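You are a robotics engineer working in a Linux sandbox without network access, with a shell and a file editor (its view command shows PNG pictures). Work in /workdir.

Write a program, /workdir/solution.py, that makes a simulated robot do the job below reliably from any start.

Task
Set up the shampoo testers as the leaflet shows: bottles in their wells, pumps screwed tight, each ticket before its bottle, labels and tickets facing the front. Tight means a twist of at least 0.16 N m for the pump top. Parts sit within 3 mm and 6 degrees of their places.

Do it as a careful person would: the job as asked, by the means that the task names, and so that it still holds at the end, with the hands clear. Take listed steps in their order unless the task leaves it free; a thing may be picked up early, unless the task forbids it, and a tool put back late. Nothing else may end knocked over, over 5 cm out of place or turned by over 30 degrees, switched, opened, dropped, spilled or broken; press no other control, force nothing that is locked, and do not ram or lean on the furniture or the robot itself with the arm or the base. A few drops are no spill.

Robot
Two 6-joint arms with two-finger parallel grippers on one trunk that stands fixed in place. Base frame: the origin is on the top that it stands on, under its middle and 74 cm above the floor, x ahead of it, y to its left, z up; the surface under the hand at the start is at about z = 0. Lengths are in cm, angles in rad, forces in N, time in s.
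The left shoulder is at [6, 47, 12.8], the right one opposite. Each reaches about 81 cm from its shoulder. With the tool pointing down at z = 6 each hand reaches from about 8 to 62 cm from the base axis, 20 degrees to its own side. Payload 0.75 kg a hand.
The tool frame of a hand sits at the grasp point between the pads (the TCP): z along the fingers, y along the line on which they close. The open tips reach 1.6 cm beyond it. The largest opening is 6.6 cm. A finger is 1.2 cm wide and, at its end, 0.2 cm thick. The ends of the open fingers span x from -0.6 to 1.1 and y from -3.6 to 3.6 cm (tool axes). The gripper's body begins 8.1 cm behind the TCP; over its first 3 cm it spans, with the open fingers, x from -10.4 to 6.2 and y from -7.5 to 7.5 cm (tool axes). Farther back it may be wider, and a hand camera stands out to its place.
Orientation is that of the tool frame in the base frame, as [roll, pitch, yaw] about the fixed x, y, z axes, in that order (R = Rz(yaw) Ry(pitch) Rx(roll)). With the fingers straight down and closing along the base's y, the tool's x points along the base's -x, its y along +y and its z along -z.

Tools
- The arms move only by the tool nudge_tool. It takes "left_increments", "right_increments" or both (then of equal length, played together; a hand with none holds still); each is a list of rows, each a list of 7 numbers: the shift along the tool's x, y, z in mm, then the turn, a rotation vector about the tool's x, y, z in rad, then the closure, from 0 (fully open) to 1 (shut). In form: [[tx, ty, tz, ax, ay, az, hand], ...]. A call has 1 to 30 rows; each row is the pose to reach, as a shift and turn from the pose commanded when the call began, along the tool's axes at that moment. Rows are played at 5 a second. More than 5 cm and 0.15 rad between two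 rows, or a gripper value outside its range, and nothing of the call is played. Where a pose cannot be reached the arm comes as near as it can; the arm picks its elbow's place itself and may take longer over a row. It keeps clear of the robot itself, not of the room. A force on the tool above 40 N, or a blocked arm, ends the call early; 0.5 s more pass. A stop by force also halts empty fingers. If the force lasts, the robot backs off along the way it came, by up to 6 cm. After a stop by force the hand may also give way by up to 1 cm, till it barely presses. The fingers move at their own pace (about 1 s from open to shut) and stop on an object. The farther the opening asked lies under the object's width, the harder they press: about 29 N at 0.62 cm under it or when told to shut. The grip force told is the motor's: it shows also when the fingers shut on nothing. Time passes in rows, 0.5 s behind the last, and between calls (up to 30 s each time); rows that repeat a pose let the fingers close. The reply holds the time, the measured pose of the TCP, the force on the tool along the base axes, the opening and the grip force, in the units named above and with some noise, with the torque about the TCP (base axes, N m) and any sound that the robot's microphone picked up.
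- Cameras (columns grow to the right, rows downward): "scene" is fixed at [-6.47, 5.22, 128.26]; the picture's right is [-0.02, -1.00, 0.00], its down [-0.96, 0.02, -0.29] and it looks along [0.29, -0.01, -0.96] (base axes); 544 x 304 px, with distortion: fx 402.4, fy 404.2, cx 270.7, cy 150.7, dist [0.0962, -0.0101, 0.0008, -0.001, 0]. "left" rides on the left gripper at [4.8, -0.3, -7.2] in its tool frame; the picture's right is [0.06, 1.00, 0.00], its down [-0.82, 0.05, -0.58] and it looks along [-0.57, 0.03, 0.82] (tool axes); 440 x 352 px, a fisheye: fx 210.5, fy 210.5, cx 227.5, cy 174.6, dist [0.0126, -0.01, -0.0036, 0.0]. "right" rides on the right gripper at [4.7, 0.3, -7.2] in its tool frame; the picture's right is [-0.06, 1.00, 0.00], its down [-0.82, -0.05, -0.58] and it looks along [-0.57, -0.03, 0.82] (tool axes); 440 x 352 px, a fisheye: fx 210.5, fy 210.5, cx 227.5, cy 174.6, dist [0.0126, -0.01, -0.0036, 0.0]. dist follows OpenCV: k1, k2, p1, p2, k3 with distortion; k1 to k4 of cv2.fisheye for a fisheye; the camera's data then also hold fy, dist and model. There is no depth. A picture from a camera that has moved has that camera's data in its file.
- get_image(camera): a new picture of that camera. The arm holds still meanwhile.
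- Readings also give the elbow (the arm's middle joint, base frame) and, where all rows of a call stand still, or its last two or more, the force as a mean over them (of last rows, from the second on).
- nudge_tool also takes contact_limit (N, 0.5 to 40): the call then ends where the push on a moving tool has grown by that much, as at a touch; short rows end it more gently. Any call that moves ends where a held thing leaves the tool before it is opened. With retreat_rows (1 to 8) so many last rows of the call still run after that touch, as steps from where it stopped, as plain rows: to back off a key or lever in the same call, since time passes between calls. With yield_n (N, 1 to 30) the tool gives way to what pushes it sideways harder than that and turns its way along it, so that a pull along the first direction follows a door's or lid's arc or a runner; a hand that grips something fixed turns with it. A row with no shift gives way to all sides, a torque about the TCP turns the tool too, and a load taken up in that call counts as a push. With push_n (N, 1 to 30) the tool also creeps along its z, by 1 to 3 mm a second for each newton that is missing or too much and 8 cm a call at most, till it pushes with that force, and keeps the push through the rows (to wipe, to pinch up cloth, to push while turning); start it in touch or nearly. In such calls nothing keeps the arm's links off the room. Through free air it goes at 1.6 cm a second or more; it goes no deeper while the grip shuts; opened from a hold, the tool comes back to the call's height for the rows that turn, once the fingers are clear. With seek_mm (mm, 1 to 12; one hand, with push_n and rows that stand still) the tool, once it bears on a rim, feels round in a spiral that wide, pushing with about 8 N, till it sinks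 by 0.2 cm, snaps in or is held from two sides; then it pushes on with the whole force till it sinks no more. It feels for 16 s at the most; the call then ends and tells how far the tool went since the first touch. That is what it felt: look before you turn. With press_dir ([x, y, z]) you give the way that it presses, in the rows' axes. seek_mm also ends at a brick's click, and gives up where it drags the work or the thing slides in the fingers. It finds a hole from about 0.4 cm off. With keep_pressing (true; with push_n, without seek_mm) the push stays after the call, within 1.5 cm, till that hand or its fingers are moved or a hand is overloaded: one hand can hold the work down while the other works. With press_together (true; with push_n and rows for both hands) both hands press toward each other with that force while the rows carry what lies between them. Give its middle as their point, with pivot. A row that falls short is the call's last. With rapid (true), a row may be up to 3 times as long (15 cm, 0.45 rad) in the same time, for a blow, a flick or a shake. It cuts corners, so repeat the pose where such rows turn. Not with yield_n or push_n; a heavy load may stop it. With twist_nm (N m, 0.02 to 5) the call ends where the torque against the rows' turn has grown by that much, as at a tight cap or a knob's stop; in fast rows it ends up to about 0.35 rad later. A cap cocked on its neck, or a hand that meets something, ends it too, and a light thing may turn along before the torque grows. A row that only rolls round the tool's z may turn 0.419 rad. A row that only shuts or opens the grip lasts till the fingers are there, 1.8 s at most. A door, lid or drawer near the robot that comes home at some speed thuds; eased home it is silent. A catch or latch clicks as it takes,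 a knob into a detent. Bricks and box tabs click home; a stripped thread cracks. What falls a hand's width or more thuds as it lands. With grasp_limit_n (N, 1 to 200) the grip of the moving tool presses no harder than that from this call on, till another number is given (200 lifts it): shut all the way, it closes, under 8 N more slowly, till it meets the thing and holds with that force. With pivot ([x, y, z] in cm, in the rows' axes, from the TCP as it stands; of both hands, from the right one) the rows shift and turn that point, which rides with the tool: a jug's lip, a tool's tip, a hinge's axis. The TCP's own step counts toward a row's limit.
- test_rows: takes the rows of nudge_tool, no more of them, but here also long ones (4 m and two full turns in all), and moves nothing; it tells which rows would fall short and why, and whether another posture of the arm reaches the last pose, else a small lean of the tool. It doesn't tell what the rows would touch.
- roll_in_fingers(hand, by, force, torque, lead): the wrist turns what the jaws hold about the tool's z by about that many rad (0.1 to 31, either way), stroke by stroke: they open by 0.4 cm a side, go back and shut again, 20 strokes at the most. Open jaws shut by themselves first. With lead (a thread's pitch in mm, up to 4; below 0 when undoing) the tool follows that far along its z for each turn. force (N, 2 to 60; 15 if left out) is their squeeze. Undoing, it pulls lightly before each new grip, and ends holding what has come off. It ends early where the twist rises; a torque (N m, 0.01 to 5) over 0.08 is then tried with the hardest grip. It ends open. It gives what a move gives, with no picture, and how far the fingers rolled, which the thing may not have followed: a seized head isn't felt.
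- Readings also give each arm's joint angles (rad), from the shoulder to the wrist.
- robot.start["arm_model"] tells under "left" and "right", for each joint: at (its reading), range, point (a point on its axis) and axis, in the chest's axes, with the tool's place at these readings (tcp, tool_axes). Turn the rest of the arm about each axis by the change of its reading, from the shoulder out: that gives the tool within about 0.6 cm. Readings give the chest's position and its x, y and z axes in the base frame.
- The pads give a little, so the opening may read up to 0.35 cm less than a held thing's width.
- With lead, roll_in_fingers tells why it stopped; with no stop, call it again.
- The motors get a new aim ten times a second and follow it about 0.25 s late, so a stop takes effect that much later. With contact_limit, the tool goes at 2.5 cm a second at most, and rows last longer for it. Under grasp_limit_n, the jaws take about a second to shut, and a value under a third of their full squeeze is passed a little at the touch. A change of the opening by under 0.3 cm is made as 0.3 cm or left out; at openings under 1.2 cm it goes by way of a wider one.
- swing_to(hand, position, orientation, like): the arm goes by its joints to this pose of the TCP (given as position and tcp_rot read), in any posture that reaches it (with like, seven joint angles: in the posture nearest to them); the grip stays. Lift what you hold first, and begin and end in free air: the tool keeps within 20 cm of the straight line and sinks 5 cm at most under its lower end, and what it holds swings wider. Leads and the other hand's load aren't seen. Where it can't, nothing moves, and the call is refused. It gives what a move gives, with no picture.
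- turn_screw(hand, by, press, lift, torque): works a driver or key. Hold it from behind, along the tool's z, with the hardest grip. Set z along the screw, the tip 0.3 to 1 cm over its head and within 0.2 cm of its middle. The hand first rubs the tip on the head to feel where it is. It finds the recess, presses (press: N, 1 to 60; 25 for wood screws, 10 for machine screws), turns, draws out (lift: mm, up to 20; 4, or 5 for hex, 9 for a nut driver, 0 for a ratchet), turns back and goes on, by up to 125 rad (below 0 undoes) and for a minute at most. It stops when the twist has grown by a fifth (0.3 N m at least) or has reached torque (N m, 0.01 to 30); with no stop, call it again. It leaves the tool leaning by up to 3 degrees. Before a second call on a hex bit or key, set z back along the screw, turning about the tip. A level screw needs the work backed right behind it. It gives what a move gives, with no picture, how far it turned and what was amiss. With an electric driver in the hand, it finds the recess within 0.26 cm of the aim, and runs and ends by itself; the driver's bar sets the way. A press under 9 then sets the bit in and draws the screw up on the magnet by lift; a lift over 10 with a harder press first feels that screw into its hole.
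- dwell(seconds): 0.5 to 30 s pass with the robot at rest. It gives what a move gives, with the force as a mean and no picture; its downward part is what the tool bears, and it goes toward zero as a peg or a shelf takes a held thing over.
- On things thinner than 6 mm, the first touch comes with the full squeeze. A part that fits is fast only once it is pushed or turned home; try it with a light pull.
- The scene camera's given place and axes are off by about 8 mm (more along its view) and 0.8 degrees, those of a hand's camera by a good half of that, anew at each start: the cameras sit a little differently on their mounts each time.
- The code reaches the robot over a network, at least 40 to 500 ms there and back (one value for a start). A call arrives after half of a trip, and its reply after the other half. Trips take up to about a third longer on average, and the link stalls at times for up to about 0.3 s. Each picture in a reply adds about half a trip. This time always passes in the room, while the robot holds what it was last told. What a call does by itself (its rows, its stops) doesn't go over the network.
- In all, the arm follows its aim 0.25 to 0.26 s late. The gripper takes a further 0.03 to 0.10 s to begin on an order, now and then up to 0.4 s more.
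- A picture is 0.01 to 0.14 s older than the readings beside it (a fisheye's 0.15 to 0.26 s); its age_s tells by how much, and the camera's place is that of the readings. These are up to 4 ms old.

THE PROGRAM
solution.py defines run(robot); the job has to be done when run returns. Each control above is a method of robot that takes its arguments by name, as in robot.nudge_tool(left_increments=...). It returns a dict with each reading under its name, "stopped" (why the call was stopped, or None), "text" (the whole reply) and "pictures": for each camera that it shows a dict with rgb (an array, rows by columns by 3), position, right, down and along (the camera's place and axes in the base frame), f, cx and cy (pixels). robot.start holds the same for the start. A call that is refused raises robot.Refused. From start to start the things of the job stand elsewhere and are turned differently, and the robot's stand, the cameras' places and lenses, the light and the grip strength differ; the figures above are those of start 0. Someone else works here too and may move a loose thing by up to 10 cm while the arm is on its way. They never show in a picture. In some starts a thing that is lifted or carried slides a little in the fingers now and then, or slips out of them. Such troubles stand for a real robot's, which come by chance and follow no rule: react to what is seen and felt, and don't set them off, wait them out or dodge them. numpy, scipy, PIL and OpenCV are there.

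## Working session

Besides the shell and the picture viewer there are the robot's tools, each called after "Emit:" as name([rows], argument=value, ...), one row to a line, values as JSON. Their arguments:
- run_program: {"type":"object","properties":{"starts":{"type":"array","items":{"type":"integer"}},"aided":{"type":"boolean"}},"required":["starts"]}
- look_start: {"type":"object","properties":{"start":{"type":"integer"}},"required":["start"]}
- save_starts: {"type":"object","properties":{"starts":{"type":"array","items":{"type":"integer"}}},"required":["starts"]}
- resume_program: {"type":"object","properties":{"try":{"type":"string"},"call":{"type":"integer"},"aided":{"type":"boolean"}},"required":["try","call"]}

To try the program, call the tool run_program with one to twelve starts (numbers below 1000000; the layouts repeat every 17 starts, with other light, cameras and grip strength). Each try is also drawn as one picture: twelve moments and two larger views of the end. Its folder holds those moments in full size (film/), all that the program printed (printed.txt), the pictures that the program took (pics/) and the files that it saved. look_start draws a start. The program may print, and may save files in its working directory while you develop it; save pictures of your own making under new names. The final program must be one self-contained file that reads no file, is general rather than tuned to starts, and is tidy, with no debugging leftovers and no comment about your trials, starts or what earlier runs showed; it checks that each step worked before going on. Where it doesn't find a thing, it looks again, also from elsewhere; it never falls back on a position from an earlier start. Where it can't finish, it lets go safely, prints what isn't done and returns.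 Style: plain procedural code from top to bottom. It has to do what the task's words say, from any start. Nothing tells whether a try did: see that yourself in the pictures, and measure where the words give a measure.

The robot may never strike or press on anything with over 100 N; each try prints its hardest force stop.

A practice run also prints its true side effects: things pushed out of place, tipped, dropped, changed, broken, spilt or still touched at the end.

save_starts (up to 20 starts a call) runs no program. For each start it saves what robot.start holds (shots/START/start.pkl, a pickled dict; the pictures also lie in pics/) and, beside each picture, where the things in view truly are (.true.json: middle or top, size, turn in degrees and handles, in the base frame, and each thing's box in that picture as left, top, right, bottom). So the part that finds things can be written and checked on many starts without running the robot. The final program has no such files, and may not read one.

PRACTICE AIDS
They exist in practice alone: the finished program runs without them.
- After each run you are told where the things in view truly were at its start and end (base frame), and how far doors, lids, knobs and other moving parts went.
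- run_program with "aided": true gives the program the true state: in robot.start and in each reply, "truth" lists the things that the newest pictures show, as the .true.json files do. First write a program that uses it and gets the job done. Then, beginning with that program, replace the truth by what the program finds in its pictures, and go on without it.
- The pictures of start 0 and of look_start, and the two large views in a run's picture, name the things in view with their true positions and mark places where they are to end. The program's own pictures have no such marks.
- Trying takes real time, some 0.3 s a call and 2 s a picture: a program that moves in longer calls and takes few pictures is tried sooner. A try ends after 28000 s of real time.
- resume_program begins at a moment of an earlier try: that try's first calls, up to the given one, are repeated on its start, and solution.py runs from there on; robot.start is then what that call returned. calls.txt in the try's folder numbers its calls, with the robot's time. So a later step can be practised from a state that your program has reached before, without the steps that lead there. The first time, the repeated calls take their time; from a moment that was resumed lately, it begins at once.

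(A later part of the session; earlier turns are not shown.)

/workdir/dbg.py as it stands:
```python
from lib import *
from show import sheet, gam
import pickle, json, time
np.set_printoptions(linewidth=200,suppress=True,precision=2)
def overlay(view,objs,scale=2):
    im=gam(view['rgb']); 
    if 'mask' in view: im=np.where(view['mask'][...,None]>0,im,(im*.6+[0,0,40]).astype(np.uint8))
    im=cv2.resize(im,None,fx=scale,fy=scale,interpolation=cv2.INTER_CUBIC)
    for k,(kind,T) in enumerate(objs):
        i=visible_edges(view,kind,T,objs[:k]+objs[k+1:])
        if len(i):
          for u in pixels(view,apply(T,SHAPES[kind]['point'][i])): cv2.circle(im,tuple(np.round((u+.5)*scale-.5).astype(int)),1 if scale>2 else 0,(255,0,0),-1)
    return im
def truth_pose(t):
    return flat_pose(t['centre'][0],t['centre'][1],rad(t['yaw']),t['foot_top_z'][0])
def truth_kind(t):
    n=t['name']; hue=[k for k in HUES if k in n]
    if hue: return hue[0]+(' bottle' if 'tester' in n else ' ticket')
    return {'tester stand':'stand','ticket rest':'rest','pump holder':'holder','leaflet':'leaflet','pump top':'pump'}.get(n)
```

```bash
cd /workdir && cat src/i_find.py src/z_run.py src/m_screw.py
```

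```text
# ---------------------------------------------------------------- finding things on the top
# The views vote on the colour at each point of a level grid. Where the votes form a thing's
# cross-section, its shape is matched to the pictures.

CELL = 0.5
TINTS = {'fig': .26 * unit(HUES['fig']), 'olive': .28 * unit(HUES['olive']),
         'almond': .48 * unit(HUES['almond']), 'wood': .25 * unit(HUES['almond'])}
TOP_TINT = np.array([-.06, 0, .06])
GRID = np.stack(np.meshgrid(np.arange(-4, 70, CELL), np.arange(-48, 66, CELL), indexing='ij'), -1)


def area_round(point, radius):
    return norm(GRID - point[:2], axis=2) < radius


def ramp(value, low, high):
    return np.clip((value - low) / (high - low), 0, 1).astype(np.float32)


def likeness(view, colour):
    """For each pixel, how much it looks like this colour (0 to 1)."""
    if colour not in view:
        light = view['image'].mean(2)
        tint = view['image'] / (light[..., None] + .08)
        tint -= tint.mean(2, keepdims=True)
        if colour == 'dark':
            view[colour] = ramp(light, .75, .55) * ramp(norm(tint, axis=2), .3, .15)
        elif colour == 'white':
            view[colour] = (ramp(tint[..., 0] - tint[..., 2], .03, .1) * ramp(light, .5, .8)
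                            * ramp(norm(tint, axis=2), .3, .2))
        elif colour == 'red':
            view[colour] = ramp(tint[..., 0] - tint[..., 1], .05, .5)
        elif colour == 'odd':
            view[colour] = np.maximum(ramp(abs(light - .95), .35, .5), ramp(norm(tint, axis=2), .05, .09))
        else:
            along = (tint + TOP_TINT) @ unit(TINTS[colour])
            view[colour] = (ramp(along / norm(TINTS[colour]), .4, .9)
                            * ramp(along / (norm(tint + TOP_TINT, axis=2) + 1e-6), .72, .87))
    return view[colour]


def unexplained(view, known):
    """Marks the free pixels that show none of the known things."""
    mask = view['mask'].copy()
    for kind, T in known:
        for local, half, _ in SHAPES[kind]['boxes']:
            points = np.stack(np.meshgrid(*[np.linspace(-h, h, 2 + int(h)) for h in half]), -1)
            X = apply(inv(view['pose']) @ T @ local, points.reshape(-1, 3))
            X = X[X[:, 2] > .2 * norm(X, axis=1)]
            if len(X):
                cv2.fillConvexPoly(mask, cv2.convexHull(project(view, X).astype(np.int32)), 0)
    return cv2.erode(mask, np.ones((3, 3), np.uint8))


def votes(views, masks, colour, height):
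    """The mean likeness over the grid at this height, with more weight on the nearer views."""
    points, total, weights = np.dstack([GRID, np.full(GRID.shape[:2], height)]), 0, .05
    for view, mask in zip(views, masks):
        uv = pixels(view, points)
        weight = (sample(mask, uv, cv2.INTER_NEAREST)
                  * view['f'] / 6 / np.maximum(norm(points - view['pose'][:3, 3], axis=-1), 25))
        total, weights = total + weight * sample(likeness(view, colour), uv), weights + weight
    return (total / weights).astype(np.float32)


def peaks(scores, poses, shifts, count):
    """The best distinct poses. The scores are indexed by pose and by the two axes of shifts."""
    found = []
    similar = np.array([[apart(A, B)[1] < .6 for A in poses] for B in poses])
    while len(found) < count and scores.max() > 0:
        k, i, j = np.unravel_index(scores.argmax(), scores.shape)
        found.append(shift(*shifts[i, j]) @ poses[k])
        scores[similar[k]] *= norm(shifts - shifts[i, j], axis=2) > 3.5
    return found


def by_colour(views, kind, colour, poses, heights, count, allowed=True, known=()):
    """The likeliest places of a thing on the grid, tried in each of the poses."""
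    reach = CELL * np.ceil(norm(SHAPES[kind]['point'], axis=1).max() / CELL + 4)
    offsets = np.arange(-reach, reach + CELL / 2, CELL)
    patch = np.stack(np.meshgrid(offsets, offsets, indexing='ij'), -1).reshape(-1, 2)
    masks = [unexplained(view, known) for view in views]
    layers, scores = [votes(views, masks, colour, z) for z in heights], []
    for T in poses:
        room = room_of([(T @ local, half, r) for local, half, r in SHAPES[kind]['boxes']])
        gap = np.array([gaps(np.c_[patch, np.tile([z, 0], (len(patch), 1))], room) for z in heights])
        inside, round_it = ramp(gap, .3, -.1), (gap > .6) & (gap < 1.9)
        kernels = inside / inside.sum() - round_it / round_it.sum()
        scores.append(sum(cv2.filter2D(layer, -1, kernel.reshape(len(offsets), -1),
                                       borderType=cv2.BORDER_CONSTANT)
                          for layer, kernel in zip(layers, kernels)))
    return peaks(np.array(scores) * allowed - .12, poses, GRID, count)


def blobs(views, colour, size, count, allowed, known):
    """The likeliest middles, at any height, of a patch of this colour and size."""
    masks, heights = [unexplained(view, known) for view in views], np.arange(.3, 15, .7)
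    room, scores = room_of(boxes_of(things())), []
    for z in heights:
        points = np.c_[GRID.reshape(-1, 2), np.tile([z, 0], (GRID[..., 0].size, 1))]
        free = (gaps(points, room) > .2).reshape(GRID.shape[:2])
        scores.append(cv2.GaussianBlur(votes(views, masks, colour, z), (0, 0), size / 3 / CELL)
                      * free * allowed)
    scores, found = np.array(scores), []
    while len(found) < count and scores.max() > .25:
        k, i, j = np.unravel_index(scores.argmax(), scores.shape)
        found.append(np.r_[GRID[i, j], heights[k]])
        scores[abs(heights - heights[k]) < size] *= ~area_round(found[-1], size)
    return found


def by_edges(views, kind, poses, reach, count, step=CELL):
    """The likeliest places of a thing within reach (along x and y) of any of the poses."""
    shifts = np.stack(np.meshgrid(*[np.arange(-r, r + .1, step) for r in reach], indexing='ij'), -1)
    moves = np.c_[shifts.reshape(-1, 2), np.zeros(shifts[..., 0].size)]
    scores = [edge_scores(views, kind, T, (), np.c_[moves @ T[:3, :3], 0 * moves]) for T in poses]
    return peaks(np.reshape(scores, (len(poses), *shifts.shape[:2])), poses, shifts, count)


def turned(T, step_deg, span_deg=360):
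    return [pose(rz(yaw)) @ T for yaw in rad(np.arange(0, span_deg, step_deg))]


def shown(view, kind, T, others=()):
    """How much of a thing's edges a view should show."""
    i = visible_edges(view, kind, T, others)
    return edge_geometry(view, kind, T, i)[2].sum() if len(i) else 0


def face_colour(views, colour, T, points, others):
    """The mean likeness at points on a face that looks along -y, and how well it was seen."""
    points, total, weights = apply(T, points), 0, 0
    for view in views:
        eye, uv = view['pose'][:3, 3], pixels(view, points)
        weight = (ramp(unit(points - eye) @ T[:3, 1], .2, .55) * view['f'] / 6
                  / norm(points - eye, axis=1) * sample(view['mask'], uv, cv2.INTER_NEAREST))
        for other in others:
            weight *= ~blocked(eye, points, *other)
        total += (weight * sample(likeness(view, colour), uv)).mean()
        weights += weight.mean()
    return total / (weights + 1e-6), weights


def patch_of(x, y, z):
    """Points that cover a range of x and of z."""
    return np.array([[a, y, b] for a in np.linspace(*x, 5) for b in np.linspace(*z, 5)])


# ---------------------------------------------------------------- the job

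def free_pumps(robot, columns):
    """While the wells are empty, pumps that lie awkwardly are laid in the open."""
    for pump, x in zip(PUMPS, columns.values()):
        for _ in range(3):
            goals = turned(shift(x, WELL_Y, WELL_FLOOR + SEATED), 15)
            plan = locate(robot, pump) and plan_move(pump, 'stand', goals)
            if not plan or plan['final']:
                break
            move(robot, pump, plan)


def fit_pump(robot, bottle):
    """Puts a pump on the bottle, unless it has one. Returns that pump, or None."""
    def rank(pump):
        parent = nodes.get(pump, {}).get('parent')
        return (parent != bottle) + (parent not in (None, bottle))

    for pump in sorted(PUMPS, key=rank):
        if put_in_place(robot, pump, bottle, turned(shift(z=SEATED), 15)):
            return pump
    return None


def do_steps(robot, columns):
    """Works through the leaflet's steps. Returns the first that could not be done, or None."""
    for hue, x in columns.items():
        if not put_in_place(robot, hue + ' bottle', 'stand', [shift(x, WELL_Y, WELL_FLOOR)]):
            return f'putting the {hue} bottle into its well'
    for hue in columns:
        pump = fit_pump(robot, hue + ' bottle')
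        if not pump:
            return f'putting a pump on the {hue} bottle'
        if not tighten(robot, pump):
            return f'screwing the pump of the {hue} bottle tight'
    for hue, x in columns.items():
        if not put_in_place(robot, hue + ' ticket', 'stand', [shift(x, SLOT_Y, SLOT_FLOOR)]):
            return f'putting the {hue} ticket into its slot'
    return None


def inspect(robot):
    """Looks at the bottles and tickets once more; one that does not show counts as lost."""
    for name in filter(is_known, COLOURED):
        views = []
        loosen(name, spread(.05, 1))
        if not any(look_closely(robot, name, views) for _ in range(3)):
            lose(name)


def set_up_testers(robot):
    """Does the job, checks it and mends what is amiss. Returns what is left undone, or None."""
    for side in MIRROR:
        get_in_step(robot, side)
        park(robot, side)
    order = explore(robot)
    if not order:
        return 'finding the stand and reading the leaflet'
    columns = {hue: (k - 1) * WELL_PITCH for k, hue in enumerate(order)}
    free_pumps(robot, columns)
    undone = do_steps(robot, columns)
    for _ in range(2):
        inspect(robot)
        undone = do_steps(robot, columns)
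        if not undone:
            break
    return undone


def run(robot):
    begin_belief(robot.start)
    begin_hands(robot.start)
    belief['clutter'] = unseen_room(12)
    try:
        undone = set_up_testers(robot)
    except robot.Refused as refusal:
        undone = f'the step in which the robot refused a call ({refusal})'
        for side in MIRROR:
            get_in_step(robot, side)
            if hands[side]['closure']:
                let_go(robot, side, FULL_OPENING)
    for side in MIRROR:
        park(robot, side)
    print(f'Not done: {undone}, and all later steps.' if undone else 'The testers are set up.')


# ---------------------------------------------------------------- screwing the pumps on
# The fingers take the collar from above, with the nozzle between them. Turns count clockwise.

SEATED, THREAD = 9.8, 4 * np.pi
COLLAR_GRIP, OVER_NOZZLE = 2.1, 3.8
ROLL_RANGE, LONGEST_ROLL, BENT_ELBOW = 2.65, 3.3, .56
BINDING, TIGHT = .13, .22


def over_pump(side, pump, height, roll):
    """The tool on the pump's axis with this roll of the wrist; it leans if it has to."""
    point = place(pump)[:3, 3] + [0, 0, COLLAR_GRIP + height]
    axis = unit(np.cross([0, 0, 1], SHOULDER[side] - point))
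    for lean in rad(np.arange(0, 18, .25)):
        q = joints_for(side, pose(turn(lean * axis) @ DOWN, point))
        if q[2] > BENT_ELBOW:
            break
    q[5] = MIRROR[side] * roll
    return forward(side, q) @ nodes[side]['T']


def roll_of(side):
    return MIRROR[side] * true_joints(side)[5]


def grip_roll(side, pump):
    """The roll that has the nozzle between the fingers and leaves the most room to turn."""
    x, y = (inv(over_pump(side, pump, 0, 0)) @ place(pump))[:2, 1]
    return max((np.arctan2(y, x) + ROLL_RANGE + .15) % np.pi - .15, 0) - ROLL_RANGE


def turn_pump(pump, angle):
    turn_node(pump, -angle, 'pump')
    bottle = nodes[pump]['parent']
    belief['screwed'][bottle] = belief['screwed'].get(bottle, 0) + angle


def see_nozzle(robot, side, pump):
    """From straight above, the nozzle shows white on the dark stand. Tells whether it did."""
    poses = sorted(viewpoints(side, apply(place(pump), [0, 0, 3]), 18, 6),
                   key=lambda T: norm(inverse(side, T) - true_joints(side)))
    if not any(travel(robot, side, T) for T in poses[:4]):
        return False
    nodes[pump]['kind'] = 'pump axis'
    view = look(robot, side, [nodes[pump]['parent'], pump], .45)
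    angles = rad(np.arange(-180, 180, 3))
    nozzle = apply(front_face(0), patch_of((-.25, .25), 3.1, (1.9, 2.6)))
    rays = np.array([apply(place(pump) @ pose(rz(-a)), nozzle) for a in angles])
    white = sample(view['image'].min(2), pixels(view, rays)).mean(1)
    best = angles[white.argmax()]
    elsewhere = white[abs(wrap(angles - best)) > .5].max()
    belief['nz'] = (white.max(), elsewhere, np.degrees(best))
    seen = len(view['found']) == 2 and white.max() > 1.3 * elsewhere
    turn_pump(pump, best * seen)
    return seen


def grip_collar(robot, side, pump):
    """Tells whether the fingers have come down round the pump and hold its collar."""
    roll = grip_roll(side, pump)
    if not travel(robot, side, over_pump(side, pump, OVER_NOZZLE, roll)):
        return False
    look(robot, side, [nodes[pump]['parent'], pump], .45)
    if all(reach(robot, side, over_pump(side, pump, height, roll), tolerance)
           for height, tolerance in ((OVER_NOZZLE - .6, .4), (0, .18))):
        reply = set_opening(robot, side, 0, grasp_limit_n=200)
        if abs(reply[side + '_opening'] - 2 * COLLAR_RADIUS) < .35:
            return True
    leave_collar(robot, side, pump)
    return False


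def leave_collar(robot, side, pump):
    relax(robot, side)
    set_opening(robot, side, FULL_OPENING)
    loosen(pump, spread((.05, .05, .2), 1))
    loosen(nodes[pump]['parent'], spread((.1, .1, FIXED), (.5, .5, 3)))
    slide(robot, side, over_pump(side, pump, OVER_NOZZLE, roll_of(side)))


def roll_hand(robot, side, angle, speed, twist):
    """Turns the hand about its own axis, bearing down a little. Tells whether the twist rose."""
    T = forward(side, true_joints(side))
    path = [inverse(side, shift(z=-.1 * a) @ T @ pose(rz(a))) for a in np.linspace(0, angle, 12)]
    return bool(play(robot, side, path, speed, driven=0, twist_nm=twist)['stopped'])


def seat_pump(robot, side, pump):
    """A gripped pump that stands cocked on the neck is dipped till it sinks over the thread."""
    bottle, T = nodes[pump]['parent'], nodes[pump]['T']
    seat = flat_pose(0, 0, yaw_of(T), SEATED)
    held = relative(bottle, side) @ pose(seat[:3, :3], apply(T, [0, 0, .5]) - [0, 0, .5])
    held[1, 3] = 0
    add_node(pump, held, GRIP_PLAY, side, 'pump')
    plan = dict(side=side, grasp=dict(T=inv(held), width=2 * COLLAR_RADIUS), support=bottle, to=seat)
    dip_in(robot, pump, plan, 1.1, .1)
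    lower(robot, pump, plan, 0)
    add_node(pump, shift(z=.15) @ seat, SEAT_PLAY['pump'], bottle, 'pump')
    belief['screwed'][bottle] = 0


def screw(robot, side, pump):
    """One stroke: briskly till the thread binds, then slowly. Tells whether it ended tight."""
    start = roll_of(side)
    tight = (roll_hand(robot, side, min(ROLL_RANGE - .2 - start, LONGEST_ROLL), 4.2, BINDING)
             and roll_hand(robot, side, np.clip(ROLL_RANGE - roll_of(side), 0, 1.2), 1.5, TIGHT)
             and belief['screwed'][nodes[pump]['parent']] + roll_of(side) - start > THREAD - 1.5)
    turn_pump(pump, roll_of(side) - start)
    return tight


def square_up(robot, side, pump):
    """Screwing turns the bottle in its well; it is turned back by the pump, which takes no force."""
    bottle = nodes[pump]['parent']
    for _ in range(3):
        loosen(bottle, spread((.05, .05, FIXED), (.5, .5, 3)))
        look(robot, side, [bottle], .45)
        askew = yaw_of(nodes[bottle]['T'])
        if abs(askew) < rad(1.2):
            break
        roll_hand(robot, side, np.clip(askew, -.12, .12), .8, BINDING)
        turn_node(bottle, -np.clip(askew, -.12, .12), bottle)


def tighten(robot, pump):
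    """Screws a seated pump tight and leaves its bottle square. Tells whether both are so."""
    side = min(MIRROR, key=lambda s: norm(SHOULDER[s] - place(pump)[:3, 3]))
    bottle, misses = nodes[pump]['parent'], 0
    set_opening(robot, side, FULL_OPENING)
    for _ in range(16):
        if not see_nozzle(robot, side, pump):
            misses += 1
            if misses == 3:
                lose(pump)
                break
        elif bottle in belief['tight'] and abs(yaw_of(nodes[bottle]['T'])) < rad(3):
            return True
        elif grip_collar(robot, side, pump):
            if nodes[pump]['T'][2, 3] > SEATED + .45:
                seat_pump(robot, side, pump)
            if bottle in belief['tight'] or screw(robot, side, pump):
                belief['tight'].add(bottle)
                square_up(robot, side, pump)
            leave_collar(robot, side, pump)
    return False
```

```bash
cd /workdir; cat lv.py; cat harness.py | head -120; ls runs/059_start140 | head -20; grep -n -A12 "def find_label" tmp/src_ctx11a/j_things.py
```

```text
"""views and things from a run's log"""
import lib,sys
from dbg import *
def view_of(e):
    old=lib.free_pixels,lib.place
    lib.free_pixels=lambda v,c:e['mask']; lib.place=lambda n:e['pose']
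    belief.setdefault('reply',{})
    try: return lib.make_view(e['pic'],e['h'])
    finally: lib.free_pixels,lib.place=old
def things_of(e):
    nodes.clear(); belief.update(P=np.zeros((0,0)),clutter=[],failed=[]); k=0
    for kind,T in e['objs']:
        n=kind.replace('body','bottle').replace('card','ticket')
        if 'pump' in kind: k+=1; n=f'pump {k+3}'
        add_node(n,T,spread(.05,.3),None,kind)
def load_log(run): return pickle.load(open(f'/workdir/runs/{run}/log.pkl','rb'))
"""dev only: tracing, view log, checkpoints round the clean sources"""
import lib, pickle, time, functools, traceback
from lib import *
from dbg import truth_kind
np.set_printoptions(linewidth=200,suppress=True,precision=2)
LOG=[]; SETTLES=[]; S=dict(depth=0,robot=None)
class Counter:
    def __init__(s,robot,n=0): s.r=robot; s.n=n; s.start=robot.start; s.Refused=robot.Refused; s.truth={}; S['robot']=s
    def __getattr__(s,k):
        f=getattr(s.r,k)
        def g(**kw):
            out=f(**kw); s.n+=1
            if out.get('truth'): s.truth=out['truth']
            if out.get('stopped') and 'torque grew' not in out['stopped']: say('STOP',k,out['stopped'])
            for l in out['text'].split('\n'):
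                if 'sound' in l or 'heard' in l or 'seek' in l or 'felt' in l: say('TEXT',l)
            return out
        return g
def say(*a): print(f"{S['robot'].n:4d} {belief.get('reply',{}).get('clock',0):5.0f} "+' '*S['depth'],*a,flush=True)
def brief(x):
    if isinstance(x,str): return x
    if isinstance(x,(bool,np.bool_)) or x is None: return str(x)
    if isinstance(x,(float,np.floating,int)): return f'{x:.2f}'
    if isinstance(x,tuple) and all(isinstance(y,str) for y in x): return str(x)
    if isinstance(x,dict) and 'grasp' in x:
        G=x['grasp']['T']; return f"<{x['side']} tilt{np.degrees(np.arccos(-G[2,2])):.0f} w{x['grasp']['width']:.1f} c{x['cost']:.1f} {'final' if x['final'] else x['to'][:2,3]}>"
    return ''
def trace(name,before=True,args=True):
    f=getattr(lib,name)
    @functools.wraps(f)
    def g(*a,**k):
        text=name+' '+' '.join(filter(None,map(brief,a if args else a[:2])))
        if before: say(text); S['depth']+=1
        t=time.process_time()
        try: r=f(*a,**k)
        finally:
            if before: S['depth']-=1
        t=time.process_time()-t
        if not before or r is False or r is None and name=='plan_move': say(text if not before else name,'->',brief(r),f'({t:.0f}s)' if t>3 and not before else '')
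        return r
    setattr(lib,name,g)
def true_rel(name,to='stand'):
    T={}
    for t in S['robot'].truth or []:
        k=truth_kind(t)
        if k and k!='pump': R=rz(rad(t['yaw'])); T[k]=(pose(R,t['centre']),t['tilt'],t['foot_top_z'])
    if name in T and to in T:
        X=inv(T[to][0])@T[name][0]; return f"true[{X[0,3]:.2f} {X[1,3]:.2f} foot{T[name][2][0]} yaw{np.degrees(yaw_of(X)):.0f} tilt{T[name][1]}]"
    return ''
_track=lib.track
def track_(view,name,*a,**k):
    before=relative(name,nodes[name]['parent']); fit=_track(view,name,*a,**k); d=pose_step(inv(before)@relative(name,nodes[name]['parent']))
    view.setdefault('log',[]).append(f"{name[:8]}:{fit['quality']*100:.0f}/{fit['amount']:.0f}"+('' if fit['good'] else '!')+(f"~{norm(d[:3]):.1f},{np.degrees(norm(d[3:])):.0f}" if norm(d[:3])>.15 or norm(d[3:])>.04 else ''))
    return fit
lib.track=track_
_look=lib.look
def look_(robot,side,names,*a,**k):
    v=_look(robot,side,names,*a,**k); LOG.append(dict(h=side,pic={k:v[k] for k in('rgb','f','fy','cx','cy','dist','model')},pose=v['pose'],tag=str(robot.n),objs=surroundings(),mask=v['mask']))
    n=names[0] if names else None; extra=''
    if n and is_known(n) and nodes[n]['parent'] not in (None,'rest'):
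        to=nodes[n]['parent'] if 'pump' in n and 'bottle' in nodes[n]['parent'] else 'stand'; X=relative(n,to)
        if norm(X[:2,3])<16: extra=f"est[{X[0,3]:.2f} {X[1,3]:.2f} {X[2,3]:.2f} yaw{np.degrees(yaw_of(X)):.0f} tilt{np.degrees(np.arccos(min(X[2,2],1))):.0f}] "+true_rel(n)
    say(f'look#{len(LOG)-1}',*v.get('log',[]),extra); return v
lib.look=look_
_settle=lib.settle
def settle_(robot,side,T,*a,**k):
    n=robot.n; e=_settle(robot,side,T,*a,**k); SETTLES.append((e,robot.n-n,true_joints(side)[2]))
    if e>.25: say(f'settle {e:.2f}',pose_step(inv(T)@place(side))[:3])
    return e
lib.settle=settle_
def st(side,tag=''):
    r=belief['reply']; say(tag,'p',place(side)[:3,3],'F',np.array(r[side+'_force']),'M',np.array(r[side+'_wrist_torque']),'open',r[side+'_opening'],'g',r[side+'_gripper_force'])
def checkpoint(tag,**extra):
    pickle.dump((S['robot'].n,nodes,belief,hands,extra),open(f'cp_{tag}.pkl','wb')); say('checkpoint',tag)
def restore(robot,path):
    n,a,b,c,extra=pickle.load(open(path,'rb')); nodes.clear(); nodes.update(a); belief.clear(); belief.update(b); hands.clear(); hands.update(c); [h.setdefault('emptied',False) for h in hands.values()]; [belief.setdefault(k,v) for k,v in dict(failed=[],screwed={},tight=set()).items()]; robot.n=n; return extra
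MOVES=[]
_send=lib.send
def send_(robot,side,commands,**o):
    import inspect as insp
    e=dict(n=robot.n,side=side,before=nodes[side+' arm']['read'].copy(),last=inverse(side,hands[side]['command']),cmd=[inverse(side,T) for T in commands],way=hands[side]['way'].copy(),bias=hands[side]['bias'].copy(),o=o,who=[f.function for f in insp.stack()[1:5]],load=load_of(side))
    r=_send(robot,side,commands,**o); e.update(after=inverse(side,reading(r,side)),stopped=r['stopped'],F=r[side+'_force'],sag=sag(side,true_joints(side))); MOVES.append(e); return r
lib.send=send_
def save(): A=np.array(SETTLES+[(0,0,0)]); print('settles',len(A),'err pct',np.percentile(A[:,0],[50,75,90,100]),'calls',A[:,1].mean().round(1),{s:(hands[s]['friction']*1000).round() for s in hands}); pickle.dump(LOG,open('log.pkl','wb')); pickle.dump(MOVES,open('moves.pkl','wb'))
for n in ('explore','pick_up','put_down','put_in_place','study','let_go','feel_in','tighten','put_aside','inspect','free_pumps'):
    if hasattr(lib,n): trace(n)
for n in ('plan_move','lose','find','read_leaflet','recheck_fixtures'): trace(n,False)
_ff=lib.find_fallen
def ff_(views,name,area):
    t=time.process_time(); _ff(views,name,area); say('find_fallen',name,is_known(name),f"{belief['ff']:.2f}",*([place(name)[:3,3],place(name)[:3,2]] if is_known(name) else []),f'({time.process_time()-t:.0f}s)')
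lib.find_fallen=ff_
for n in ('insert','locate'): pass
_lower=lib.lower
def lower_(robot,name,plan,h):
    r=_lower(robot,name,plan,h); say(f'lower {h} ->',r,f'{offset_of(name,plan)[2]:.2f}','Fz',belief['reply'][plan['side']+'_force'][2]); return r
lib.lower=lower_
_roll=lib.roll_hand
def roll_(robot,side,angle,speed,twist):
    q=roll_of(side); r=_roll(robot,side,angle,speed,twist); R=belief['reply']; say(f"roll {angle:.2f}@{twist:.2f} did {roll_of(side)-q:.2f} {r} z{place(side)[2,3]:.2f} Mz{R[side+'_wrist_torque'][2]} open{R[side+'_opening']} g{R[side+'_gripper_force']}"); return r
lib.roll_hand=roll_
_sn=lib.see_nozzle
def sn_(robot,side,pump):
    r=_sn(robot,side,pump); T=nodes[pump]['T']; say('see_nozzle',r,np.array(belief.get('nz')),T[:3,3],f'yaw{np.degrees(yaw_of(T)):.0f} sum{belief["screwed"].get(nodes[pump]["parent"],0):.1f}',true_pump(pump)); return r
lib.see_nozzle=sn_
def true_pump(name):
    p=place(name)[:3,3]; c=[t for t in S['robot'].truth or [] if truth_kind(t)=='pump' and norm(np.array(t['centre'][:2])-p[:2])<2.5]
    s=[t for t in S['robot'].truth or [] if truth_kind(t)=='stand']
    return f"true[yaw{(c[0]['yaw']-s[0]['yaw']+180)%360-180:.0f} top{c[0]['foot_top_z'][1]} tilt{c[0]['tilt']}]" if c and s else ''
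_go=lib.go_to
def go_(robot,side,T,**k):
    r=_go(robot,side,T,**k)
    e=apart(place(side),T)[0]
    if r and e>.6: say(f'go_to off {e:.2f}',pose_step(inv(T)@place(side))[:3])
    if not r: say('go_to failed',side,T[:3,3],'q',joints_for(side,T))
    return r
lib.go_to=go_

def verdict(robot):
    robot.get_image(camera='scene'); T={}; pumps=[]
    for t in robot.truth or []:
calls.txt
cp_107.pkl
cp_147.pkl
cp_180.pkl
cp_208.pkl
cp_241.pkl
cp_276.pkl
cp_396.pkl
cp_438.pkl
cp_462.pkl
cp_505.pkl
cp_plan107f.pkl
cp_plan147f.pkl
cp_plan180o.pkl
cp_plan208a.pkl
cp_plan241f.pkl
cp_plan276o.pkl
cp_plan396a.pkl
cp_plan438a.pkl
cp_plan462a.pkl
163:def find_label(views, name):
164-    """Tries the label on each side of the part. Tells whether one of them was clear."""
165-    sides = 4 if 'bottle' in name else 2
166-    scores = [label_score(views, name, place(name) @ X) for X in turned(LEVEL, 360 / sides)]
167-    belief['plain'] = scores
168-    second, first = sorted(scores)[-2:]
169-    if first - second > .25 and (first > .25 or 'ticket' in name):
170-        turn_node(name, np.argmax(scores) * 2 * np.pi / sides, name)
171-        return True
172-    return False
173-
174-
175-def find_nozzle(views, name, settle_for_best):
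```

```bash
cd /workdir && cat src/e_match.py src/b_shapes.py
```

```text
# ---------------------------------------------------------------- matching shapes to pictures

def project(view, X):
    """Pixels of points that are given in the camera's frame."""
    x, y, z, k = X[..., 0], X[..., 1], X[..., 2], view['dist']
    if view['model'] == 'fisheye':
        r = np.hypot(x, y) + 1e-9
        t = np.arctan2(r, z)
        s = np.minimum(t, 1.5) ** 2
        scale = t * (1 + s * (k[0] + s * (k[1] + s * (k[2] + s * k[3])))) / r
        u, v = x * scale, y * scale
    else:
        a, b = x / np.maximum(z, 1e-3), y / np.maximum(z, 1e-3)
        s = np.minimum(a * a + b * b, 2)
        scale = 1 + s * (k[0] + s * (k[1] + s * k[4]))
        u = a * scale + 2 * k[2] * a * b + k[3] * (s + 2 * a * a)
        v = b * scale + k[2] * (s + 2 * b * b) + 2 * k[3] * a * b
    uv = np.stack([view['cx'] + view['f'] * u, view['cy'] + view['fy'] * v], -1)
    return np.clip(uv, -2000, 2000).astype(np.float32)


def pixels(view, points):
    return project(view, apply(inv(view['pose']), points))


def sample(image, uv, how=cv2.INTER_LINEAR):
    if uv.ndim == 2:
        return sample(image, uv[None], how)[0]
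    return cv2.remap(image, uv.astype(np.float32), None, how)


def free_pixels(view, camera):
    """Marks the pixels that show neither the lens's rim nor the robot."""
    mask = np.ones(view['rgb'].shape[:2], np.uint8)
    if view['model'] == 'fisheye':
        rows, columns = np.indices(mask.shape)
        mask[np.hypot(columns - view['cx'], rows - view['cy']) > 1.08 * view['f']] = 0
    for side in MIRROR:
        opening = nodes[side + ' arm']['opening']
        if side == camera:
            z = np.linspace(FINGER[0, 0], FINGER[-1, 0], 25)
            width, depth = (np.interp(-z, -FINGER[:, 0], FINGER[:, k]) for k in (1, 2))
            for sign in (-1, 1):
                corners = np.array([np.c_[s * width, sign * (opening / 2 + t * depth), z]
                                    for s in (-1, 1) for t in (0, 1)])
                uv = pixels(view, apply(place(side), corners)).astype(np.int32)
                for k in range(len(z) - 1):
                    cv2.fillConvexPoly(mask, cv2.convexHull(uv[:, k:k + 2].reshape(-1, 2)), 0)
        else:
            for sphere in arm_spheres(side, true_joints(side), opening):
                X = apply(inv(view['pose']), sphere[:3])
                if X[2] > 3:
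                    size = 1.15 * view['f'] * sphere[3] / norm(X)
                    cv2.circle(mask, tuple(project(view, X).astype(int)), int(size + 1), 0, -1)
    return cv2.erode(mask, np.ones((7, 7), np.uint8), borderValue=0)


TOP_SAMPLES = np.array([[x, y, 0] for x in range(4, 54) for y in range(-42, 42)])


def make_view(picture, camera):
    """A picture made ready for matching: the top's colour is scaled to (1, 1, 1)."""
    view = dict(picture, camera=camera, pose=place(camera + ' camera'), reply=belief['reply'])
    view['mask'] = free_pixels(view, camera)
    image = picture['rgb'].astype(np.float32)
    uv = pixels(view, TOP_SAMPLES)
    seen = sample(image, uv)[sample(view['mask'], uv, cv2.INTER_NEAREST) > 0]
    if len(seen) < 100:
        seen = image[view['mask'] > 0]
    bright = seen[seen.mean(1) >= np.percentile(seen.mean(1), 30)] + 1
    cast = np.median(bright / bright.mean(1, keepdims=True), 0)
    view['image'] = cv2.GaussianBlur(image / cast / np.median(bright.mean(1)), (0, 0), 0.7)
    soft = cv2.GaussianBlur(view['image'], (0, 0), 1.3)
    weight = (view['mask'] / 8 / (soft.mean(2) + .25))[..., None].astype(np.float32)
    view['slopes'] = [cv2.Sobel(soft, -1, *axis) * weight for axis in ((1, 0), (0, 1))]
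    return view


def blocked(eye, points, kind, T):
    """Which lines of sight from the eye to the points pass through this thing."""
    form, back = SHAPES[kind], inv(T)
    eye, points = apply(back, eye), apply(back, points)
    rays = unit(points - eye)
    near = np.flatnonzero(norm(np.cross(form['middle'] - eye, rays), axis=1) < form['radius'])
    hit = np.zeros(len(points), bool)
    for planes in form['solids'] if len(near) else []:
        a = planes[:, :3] @ eye - planes[:, 3] + .02
        b = points[near] @ planes[:, :3].T - planes[:, 3] + .02
        t = a / np.where(a == b, 1e-9, a - b)
        enters = np.where((a > 0) & (b <= 0), t, 0).max(1)
        leaves = np.where((a <= 0) & (b > 0), t, 1).min(1)
        hit[near] |= (enters < leaves) & ~((a > 0) & (b > 0)).any(1)
    return hit


def visible_edges(view, kind, T, others):
    """The samples of the thing's outline and markings that this view should show."""
    form, eye = SHAPES[kind], view['pose'][:3, 3]
    to_eye = apply(inv(T), eye) - form['point']
    sight = unit(to_eye)
    facing1, facing2 = (sight * form['face1']).sum(1), (sight * form['face2']).sum(1)
    grazing = np.minimum(norm(to_eye, axis=1) / 130, .2)
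    i = np.flatnonzero(np.where(form['marked'], facing1 > grazing, facing1 * facing2 < 0))
    if len(i):
        i = i[sample(view['mask'], pixels(view, apply(T, form['point'][i])), cv2.INTER_NEAREST) > 0]
    outline = ~form['marked'][i, None]
    beside = form['point'][i] - outline * (.03 * form['inward'][i] + 40 * sight[i])
    i = i[~blocked(eye, apply(T, beside), kind, T)]
    for other in others:
        i = i[~blocked(eye, apply(T, form['point'][i]), *other)]
    return i


def edge_geometry(view, kind, T, i):
    """Pixels, inward normals, weights and Jacobians (for a step in the thing's frame)."""
    form, A = SHAPES[kind], inv(view['pose']) @ T
    points = form['point'][i]
    uv = project(view, apply(A, points))
    G = np.stack([project(view, apply(A, points + d)) - uv for d in np.eye(3) / 50], -1) * 50
    tangent = np.einsum('nij,nj->ni', G, form['tangent'][i])
    weight = np.minimum(norm(tangent, axis=1) * form['length'][i], 4) / 4
    normal = unit(tangent)[:, ::-1] * [-1, 1]
    normal *= np.sign(np.einsum('ni,nij,nj->n', normal, G, form['inward'][i]))[:, None]
    pull = np.einsum('ni,nij->nj', normal, G)
    return uv, normal, weight, np.c_[pull, np.cross(points, pull)]


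def edge_strength(slope, contrast, lenient):
    """The expected change of colour counts in full, any other by the share lenient."""
    expected = (slope * contrast).sum(-1)
    if not lenient:
        return expected
    tint = slope - slope.mean(-1, keepdims=True)
    return np.maximum(expected, lenient * (abs(slope.mean(-1)) + norm(tint, axis=-1)))


def find_edges(view, uv, normal, contrast, reach, lenient):
    """Offsets along the normals to the likeliest edges, and how clear those are (0 to 1)."""
    step = 0.5
    offsets = np.arange(-reach - 1, reach + 1.01, step)
    line = uv[:, None] + normal[:, None] * offsets[:, None]
    sideways = (normal[:, ::-1] * [-1, 1])[:, None]
    profile = sum(sample(view['image'], line + k * sideways) for k in (-1.5, 0, 1.5)) / 3
    slope = edge_strength((profile[:, 2:] - profile[:, :-2]) / (2 * step), contrast[:, None], lenient)
    peak = ((slope[:, 1:-1] >= slope[:, :-2]) & (slope[:, 1:-1] > slope[:, 2:])
            & (sample(view['mask'], line[:, 2:-2], cv2.INTER_NEAREST) > 0))
    strength = peak * np.maximum(slope[:, 1:-1], 0) / (profile.mean(2)[:, 2:-2] + .25)
    offsets = offsets[2:-2]
    j = (strength / (strength + .06) * np.exp(-.8 * (offsets / reach) ** 2)).argmax(1)
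    k = np.arange(len(j))
    a, b, c = slope[k, j], slope[k, j + 1], slope[k, j + 2]
    fraction = np.clip(.5 * (a - c) / np.minimum(a - 2 * b + c, -1e-9), -.5, .5)
    return offsets[j] + step * fraction, strength[k, j] ** 2 / (strength[k, j] ** 2 + .02 ** 2)


def edge_scores(views, kind, T, others, steps, lenient=0):
    """How well the edges fit for each of these steps away from the pose T."""
    form, total = SHAPES[kind], np.zeros(len(steps))
    turns = Rotation.from_rotvec(steps[:, 3:]).as_matrix()
    for view in views:
        i = visible_edges(view, kind, T, others)
        i = i[::1 + len(i) // 160]
        if len(i):
            _, normal, weight, _ = edge_geometry(view, kind, T, i)
            moved = form['point'][i] @ turns.transpose(0, 2, 1) + steps[:, None, :3]
            uv = project(view, apply(inv(view['pose']) @ T, moved))
            slope = sum(sample(view['slopes'][k], uv) * np.float32(normal[:, k, None]) for k in (0, 1))
            response = edge_strength(slope, np.float32(form['contrast'][i]), lenient)
            total += response / (abs(response) + .04) @ weight
    return total


def search_widely(views, kind, T, covariance, others, tries, lenient):
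    """The best of many steps drawn from the uncertainty, narrowed down round by round."""
    random = np.random.default_rng(0)
    values, vectors = np.linalg.eigh(covariance)
    root = vectors * np.sqrt(np.maximum(values, 0))
    best = np.zeros((1, 6))
    for scale in (1.2, .5, .25, .12, .06):
        draws = np.repeat(best, tries // len(best), 0)
        draws = np.r_[best, draws + scale * random.normal(size=draws.shape)]
        scores = edge_scores(views, kind, T, others, draws @ root.T, lenient)
        ranked = draws[np.argsort(.004 * abs(scores).max() * (draws ** 2).sum(1) - scores)]
        best = ranked[:1]
        for draw in ranked[:300]:
            if len(best) < 6 and norm(best - draw, axis=1).min() > .8:
                best = np.r_[best, [draw]]
        tries = max(tries // 2, 180)
    return best @ root.T


def facing(eye, T):
    """The cosine under which a ticket's face is seen."""
    return abs(unit(eye - apply(T, [0, 0, 3])) @ T[:3, 1])


def least_error(views, kind, T):
    """What a match cannot tell: seen edge-on, a ticket does not show how it sits in its plane."""
    if kind.split()[-1] in ('ticket', 'card') and all(facing(v['pose'][:3, 3], T) < .2 for v in views):
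        return spread((3, .03, 3), (.3, 45, .15))
    return spread(.03, .15)


def refine(views, kind, T, covariance, others, change, lenient):
    """Draws the edges to those in the pictures, beginning with this step away from T."""
    floor = least_error(views, kind, T)
    for reach in (4, 3, 2, 2):
        found, guess = [], T @ step_pose(change)
        for view in views:
            i = visible_edges(view, kind, guess, others)
            if len(i):
                uv, normal, weight, J = edge_geometry(view, kind, guess, i)
                found.append((J, weight) + find_edges(view, uv, normal, SHAPES[kind]['contrast'][i],
                                                      reach, lenient))
        if not found:
            return dict(quality=0, amount=0, merit=0)
        J, weight, offset, clear = (np.concatenate(column) for column in zip(*found))
        target = offset + J @ change
        for _ in range(4):
            w = weight * clear / (1 + ((target - J @ change) / (reach / 4)) ** 2)
            H = J.T @ (J * w[:, None])
            damp = np.eye(6) - H @ inv(H + inv(floor))
            after = inv(inv(covariance) + damp @ H)
            change = after @ damp @ (J.T @ (w * target))
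    hits = (weight * clear) @ (abs(target - J @ change) < 1)
    return dict(T=T @ step_pose(change), covariance=(after + after.T) / 2,
                quality=hits / weight.sum(), amount=weight.sum(),
                merit=hits / (weight.sum() + 15) - .003 * change @ inv(covariance) @ change)


def match(views, kind, T, covariance, others=(), lenient=0, candidates=1):
    """Fits a thing's pose to the views, given a guess and its covariance.

    Returns the pose, its covariance, the share of the edges that were found and their amount."""
    covariance = covariance + 1e-10 * np.eye(6)
    doubt, shown = 0, []
    for view in views:
        i = visible_edges(view, kind, T, others)
        if len(i) >= 8:
            J = edge_geometry(view, kind, T, i)[3]
            doubt = max(doubt, np.sqrt(np.einsum('ni,ij,nj->n', J, covariance, J).mean()))
            shown.append(view)
    changes = np.zeros((1, 6))
    if doubt > 1.5:
        tries = int(np.clip(200 * doubt, 400, 2400) * np.sqrt(candidates))
        changes = search_widely(shown, kind, T, covariance, others, tries, lenient)[:candidates]
    return max((refine(shown, kind, T, covariance, others, change, lenient) for change in changes),
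               key=lambda fit: fit['merit'])


def surroundings(but=()):
    return [(nodes[name]['kind'], place(name)) for name in things() if name not in but]


def track(view, name, least=0.5, slack=None):
    """Matches a known thing in a new view and learns from it if it is there. Returns the fit.

    If it fits poorly, it may have moved by as much as the covariance slack allows."""
    camera = view['camera'] + ' camera'
    view['pose'] = place(camera)
    kind, T, others = nodes[name]['kind'], place(name), surroundings([name])
    parent = nodes[name]['parent']
    lenient = .6 * (parent == 'rest' if 'ticket' in name else parent is not None or 'pump' in name)
    fit = match([view], kind, T, uncertainty(name, camera), others, lenient, 3)
    if slack is not None and fit['quality'] < .85 and fit['amount'] >= 12:
        moved = match([view], kind, T, uncertainty(name, camera) + slack, others, lenient, 6)
        if moved['merit'] > fit['merit'] + .08 and moved['quality'] > least:
            loosen(name, slack)
            fit = moved
    fit['good'] = fit['quality'] >= least and fit['amount'] >= 12
    if fit['good']:
        accept(name, camera, inv(view['pose']) @ fit['T'], fit['covariance'])
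        view['pose'] = place(camera)
    return fit


# ---------------------------------------------------------------- shapes (cm)
# A shape is a set of convex solids and of outlines marked on their faces. Each edge carries
# the change of colour that is met on crossing it inwards. The front of a thing is its -y.

LIGHTER = np.ones(3) / 3
DARKER = -LIGHTER
WHITER = LIGHTER + [1, 0, -1]
HUES = {'fig': np.array([.4, -1, .6]), 'olive': np.array([-.2, 1, -.8]),
        'almond': np.array([.8, 0, -.8])}

STAND_TOP, WELL_PITCH, WELL_Y, SLOT_Y = 3.4, 9.5, 1.75, -4.65
WELL_FLOOR, SLOT_FLOOR = 0.8, 1.6
BOTTLE_TOP, TICKET_TOP, COLLAR_RADIUS, TUBE_TIP = 10.6, 5.2, 1.58, -8.2
REST_PITCH, REST_FLOOR = 7.5, 0.5


def ring(hx, hy, r, z, x=0, y=0, n=6):
    """Corners of a level rectangle of these half sizes, rounded with the radius r."""
    angle = (np.arange(4)[:, None] + (np.arange(n) + .5) / n).ravel() * np.pi / 2
    sx, sy = np.repeat([1, -1, -1, 1], n), np.repeat([1, 1, -1, -1], n)
    return np.c_[x + sx * (hx - r) + r * np.cos(angle), y + sy * (hy - r) + r * np.sin(angle),
                 np.full(4 * n, z)]


def circle(r, z, x=0, y=0):
    return ring(r, r, r, z, x, y)


def rectangle(hx, hy, z, x=0, y=0):
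    return ring(hx, hy, 0, z, x, y, 1)


def edge_samples(a, b, face1, face2, inward, contrast, marked, spacing):
    length = norm(b - a, axis=1)
    count = np.maximum(1, np.round(length / spacing)).astype(int)
    i = np.repeat(np.arange(len(a)), count)
    along = (np.arange(len(i)) - (np.cumsum(count) - count)[i] + .5) / count[i]
    return dict(point=a[i] + (b - a)[i] * along[:, None], tangent=unit(b - a)[i],
                face1=face1[i], face2=face2[i], inward=inward[i], length=(length / count)[i],
                contrast=np.tile(contrast, (len(i), 1)), marked=np.full(len(i), marked))


def solid(rings, contrast, T=np.eye(4), spacing=0.3):
    """A convex solid through a stack of rings."""
    def rows(*arrays):
        return np.concatenate([a.reshape(-1, 3) for a in arrays])

    V = apply(T, np.array(rings))
    W = np.roll(V, -1, 1)
    sides = unit(np.cross(W[1:] - V[:-1], V[1:] - W[:-1]))
    cap = np.tile(T[:3, 2], (1, V.shape[1], 1))
    faces = np.concatenate([-cap, sides, cap])
    face1, face2 = rows(faces[:-1], np.roll(sides, 1, 1)), rows(faces[1:], sides)
    normals = rows(sides, -T[:3, 2], T[:3, 2])
    corners = rows(np.array(rings))
    low, high = corners.min(0), corners.max(0)
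    rounding = (high[:2].sum() - corners[:, :2].sum(1).max()) / (2 - np.sqrt(2))
    return dict(edges=edge_samples(rows(V, V[:-1]), rows(W, V[1:]), face1, face2,
                                   -unit(face1 + face2), contrast, False, spacing),
                planes=np.c_[normals, (rows(V) @ normals.T).max(0)],
                box=(T @ shift(*(low + high) / 2), (high - low) / 2, rounding))


def block(hx, hy, bottom, top, contrast, x=0, y=0, spacing=0.4):
    return solid([rectangle(hx, hy, z, x, y) for z in (bottom, top)], contrast, spacing=spacing)


def marking(outline, contrast, T=np.eye(4), spacing=0.3):
    """An outline on a face, such as the rim of a hole or of a label."""
    V = apply(T, outline)
    W = np.roll(V, -1, 0)
    face = np.tile(T[:3, 2], (len(V), 1))
    return dict(edges=edge_samples(V, W, face, face, unit(np.cross(face, W - V)), contrast,
                                   True, spacing))


def rim(r, z, inward):
    """The end of a round part, which shows wherever the part's side does."""
    V = circle(r, z)
    W = np.roll(V, -1, 0)
    face = unit((V + W) * [1, 1, 0])
    return dict(edges=edge_samples(V, W, face, face, np.tile([0, 0, inward], (len(V), 1)), LIGHTER,
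                                   True, .3))


def shape(parts):
    out = {key: np.concatenate([p['edges'][key] for p in parts]) for key in parts[0]['edges']}
    out['solids'] = [p['planes'] for p in parts if 'planes' in p]
    out['boxes'] = [p['box'] for p in parts if 'box' in p]
    out['middle'] = (out['point'].min(0) + out['point'].max(0)) / 2
    out['radius'] = norm(out['point'] - out['middle'], axis=1).max()
    return out


def front_face(y):
    return pose(rx(np.pi / 2), (0, y, 0))


LEAFLET_FACE = pose(rx(rad(62)), (0, -9.65, 0))


def make_shapes():
    places = (-1, 0, 1)
    shapes = {
        'stand': shape(
            [block(14.5, 6.2, 0, STAND_TOP, DARKER)]
            + [marking(rectangle(2.36, 2.36, STAND_TOP, k * WELL_PITCH, WELL_Y), DARKER)
               for k in places]
            + [marking(rectangle(3.16, .24, STAND_TOP, k * WELL_PITCH, SLOT_Y), DARKER)
               for k in places]),
        'rest': shape([block(12, 1.97, 0, 2.2, HUES['almond'])]),
        'holder': shape(
            [block(4, 11.4, 0, .4, WHITER), block(2.2, 11.4, 9.4, 9.8, WHITER)]
            + [block(2.2, .2, .4, 9.4, WHITER, y=y) for y in (-11.2, 11.2)]
            + [marking(circle(.6, 9.8, y=k * 7.55), DARKER) for k in places]),
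        'leaflet': shape([solid([rectangle(21, 15, z, y=15) for z in (-.2, 0)], WHITER,
                                LEAFLET_FACE, spacing=1)])}
    shapes['leaflet']['boxes'] += [(shift(0, 2.7, 6), np.array([21, 7, 6]), 0)]
    axis = [solid([circle(.13, TUBE_TIP), circle(.22, -8.05), circle(.22, -1.9)], WHITER),
            solid([circle(.22, -2.05), circle(.36, -1.89), circle(.48, -1.6), circle(.48, .05)], WHITER),
            solid([circle(COLLAR_RADIUS, 0), circle(COLLAR_RADIUS, 1.8), circle(1.48, 1.9)], WHITER),
            solid([circle(1.15, 2.24), circle(1.15, 3.13), circle(.95, 3.3)], WHITER)]
    nozzle = [solid([ring(.33, .33, .15, z, n=3) for z in (1, 2.9)], WHITER,
                    pose(rx(np.pi / 2), (0, 0, 2.9)))]
    details = [marking(circle(1.15, 0), DARKER, pose(rx(np.pi))), rim(COLLAR_RADIUS, 0, 1),
               rim(1.56, 1.86, -1), rim(1.15, 2.24, 1)]
    shapes.update({'pump': shape(axis + nozzle + details), 'pump axis': shape(axis),
                   'nozzle': shape(nozzle)})
    for name, hue in HUES.items():
        bottle = [solid([ring(2.1, 2.1, 1, 0), ring(2.21, 2.21, 1.1, .25),
                         ring(2.21, 2.21, 1.1, 8.5), ring(2.11, 2.11, 1, 8.75),
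                         ring(1.24, 1.24, 1.19, 9.65)], hue),
                  solid([circle(1.05, 9.4), circle(1.05, BOTTLE_TOP)], hue),
                  marking(circle(.78, BOTTLE_TOP), DARKER),
                  marking(rectangle(1.43, 2.71, 0, y=5.81), -hue, front_face(-2.22))]
        ticket = [block(3, .15, 0, TICKET_TOP, hue, spacing=.2),
                  *[marking([[x, -.15, TICKET_TOP], [x, .15, TICKET_TOP]], LIGHTER) for x in (-3, 3)],
                  marking(rectangle(2.35, 1.03, 0, y=3.48), -hue, front_face(-.16))]
        shapes[name + ' bottle'], shapes[name + ' body'] = shape(bottle), shape(bottle[:-1])
        shapes[name + ' ticket'], shapes[name + ' card'] = shape(ticket), shape(ticket[:-1])
    return shapes


SHAPES = make_shapes()
```

```bash
cd /workdir && sed -n '/DROP olive/,/RESULT olive ticket/p' runs/059_start140/printed.txt | cut -c1-160 | head -30; cat showlog.py; ls *.py
```

```text
 293   655    DROP olive ticket from [ 1.07 -6.84  5.49] to [ 0.92 -6.85  2.5 ] tilt 15 yaw -87.0
 293   655    go_to failed left [25.42  6.6  11.38] q [ 1.03  0.13  1.86  0.29  0.78 -0.66]
 293   655   put_down -> False 
 293   655   let_go left 1.70
 295   658    lose olive ticket -> None 
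 299   665   look#56 stand:80/156 
 303   675   look#57 stand:76/180 
 306   681   look#58 stand:85/153 
 310   692   look#59 stand:77/141 
 313   699   look#60 stand:68/166 
 313   699   recheck_fixtures  -> None 
 313   699   find_fallen olive ticket False 0.34 (2s)
 313   699   find olive ticket -> False 
 313   699   confirm olive ticket -> False 
 355   801   recheck_fixtures  -> None 
 355   801   find_fallen olive ticket False 0.40 (3s)
 355   801   find olive ticket -> False 
 355   801   confirm olive ticket -> False 
 396   901   recheck_fixtures  -> None 
 396   901   find_fallen olive ticket False 0.40 (2s)
 396   901   find olive ticket -> False 
 396   901   confirm olive ticket -> False 
 396   901   locate olive ticket -> False (14s)
 396   901  put_in_place -> False 
 396   901  RESULT olive ticket False
from dbg import *
import sys
L=pickle.load(open(sys.argv[1]+'/log.pkl','rb')); idx=eval(sys.argv[2]); cols=int(sys.argv[3]); sc=float(sys.argv[4])
crop=eval(sys.argv[5]) if len(sys.argv)>5 else None
ims=[]
for i in idx:
    e=L[i]; v=dict(e['pic'],pose=e['pose'],mask=np.ones_like(e['mask'])); im=overlay(v,e['objs'] if len(sys.argv)<7 else [],sc)
    if crop: im=im[int(crop[1]*sc):int(crop[3]*sc),int(crop[0]*sc):int(crop[2]*sc)].copy()
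    ims.append(im)
sheet(ims,cols,1,labels=[f"{i} {L[i]['h']} {L[i]['tag']}" for i in idx])
b2.py
b3.py
b3h.py
b4.py
b4b.py
b5.py
b6.py
bench.py
build.py
dbg.py
dev.py
drops.py
e20.py
e21.py
e22.py
exp.py
exp2.py
final.py
harness.py
lib.py
lv.py
montage.py
multi.py
mv.py
p1.py
p2.py
p3.py
p4.py
sheet.py
show.py
showlog.py
solution.py
sv.py
t1.py
t10.py
t11.py
t12.py
t13.py
t14.py
t15.py
t16.py
t17.py
t18.py
t19.py
t2.py
t20.py
t21.py
t22.py
t23.py
t24.py
t3.py
t30.py
t31.py
t32.py
t33.py
t34.py
t35.py
t36.py
t37.py
t38.py
t39.py
t4.py
t40.py
t41.py
t42.py
t43.py
t44.py
t45.py
t5.py
t6.py
t7.py
t8.py
t9.py
topview.py
truth.py
vis0.py
```

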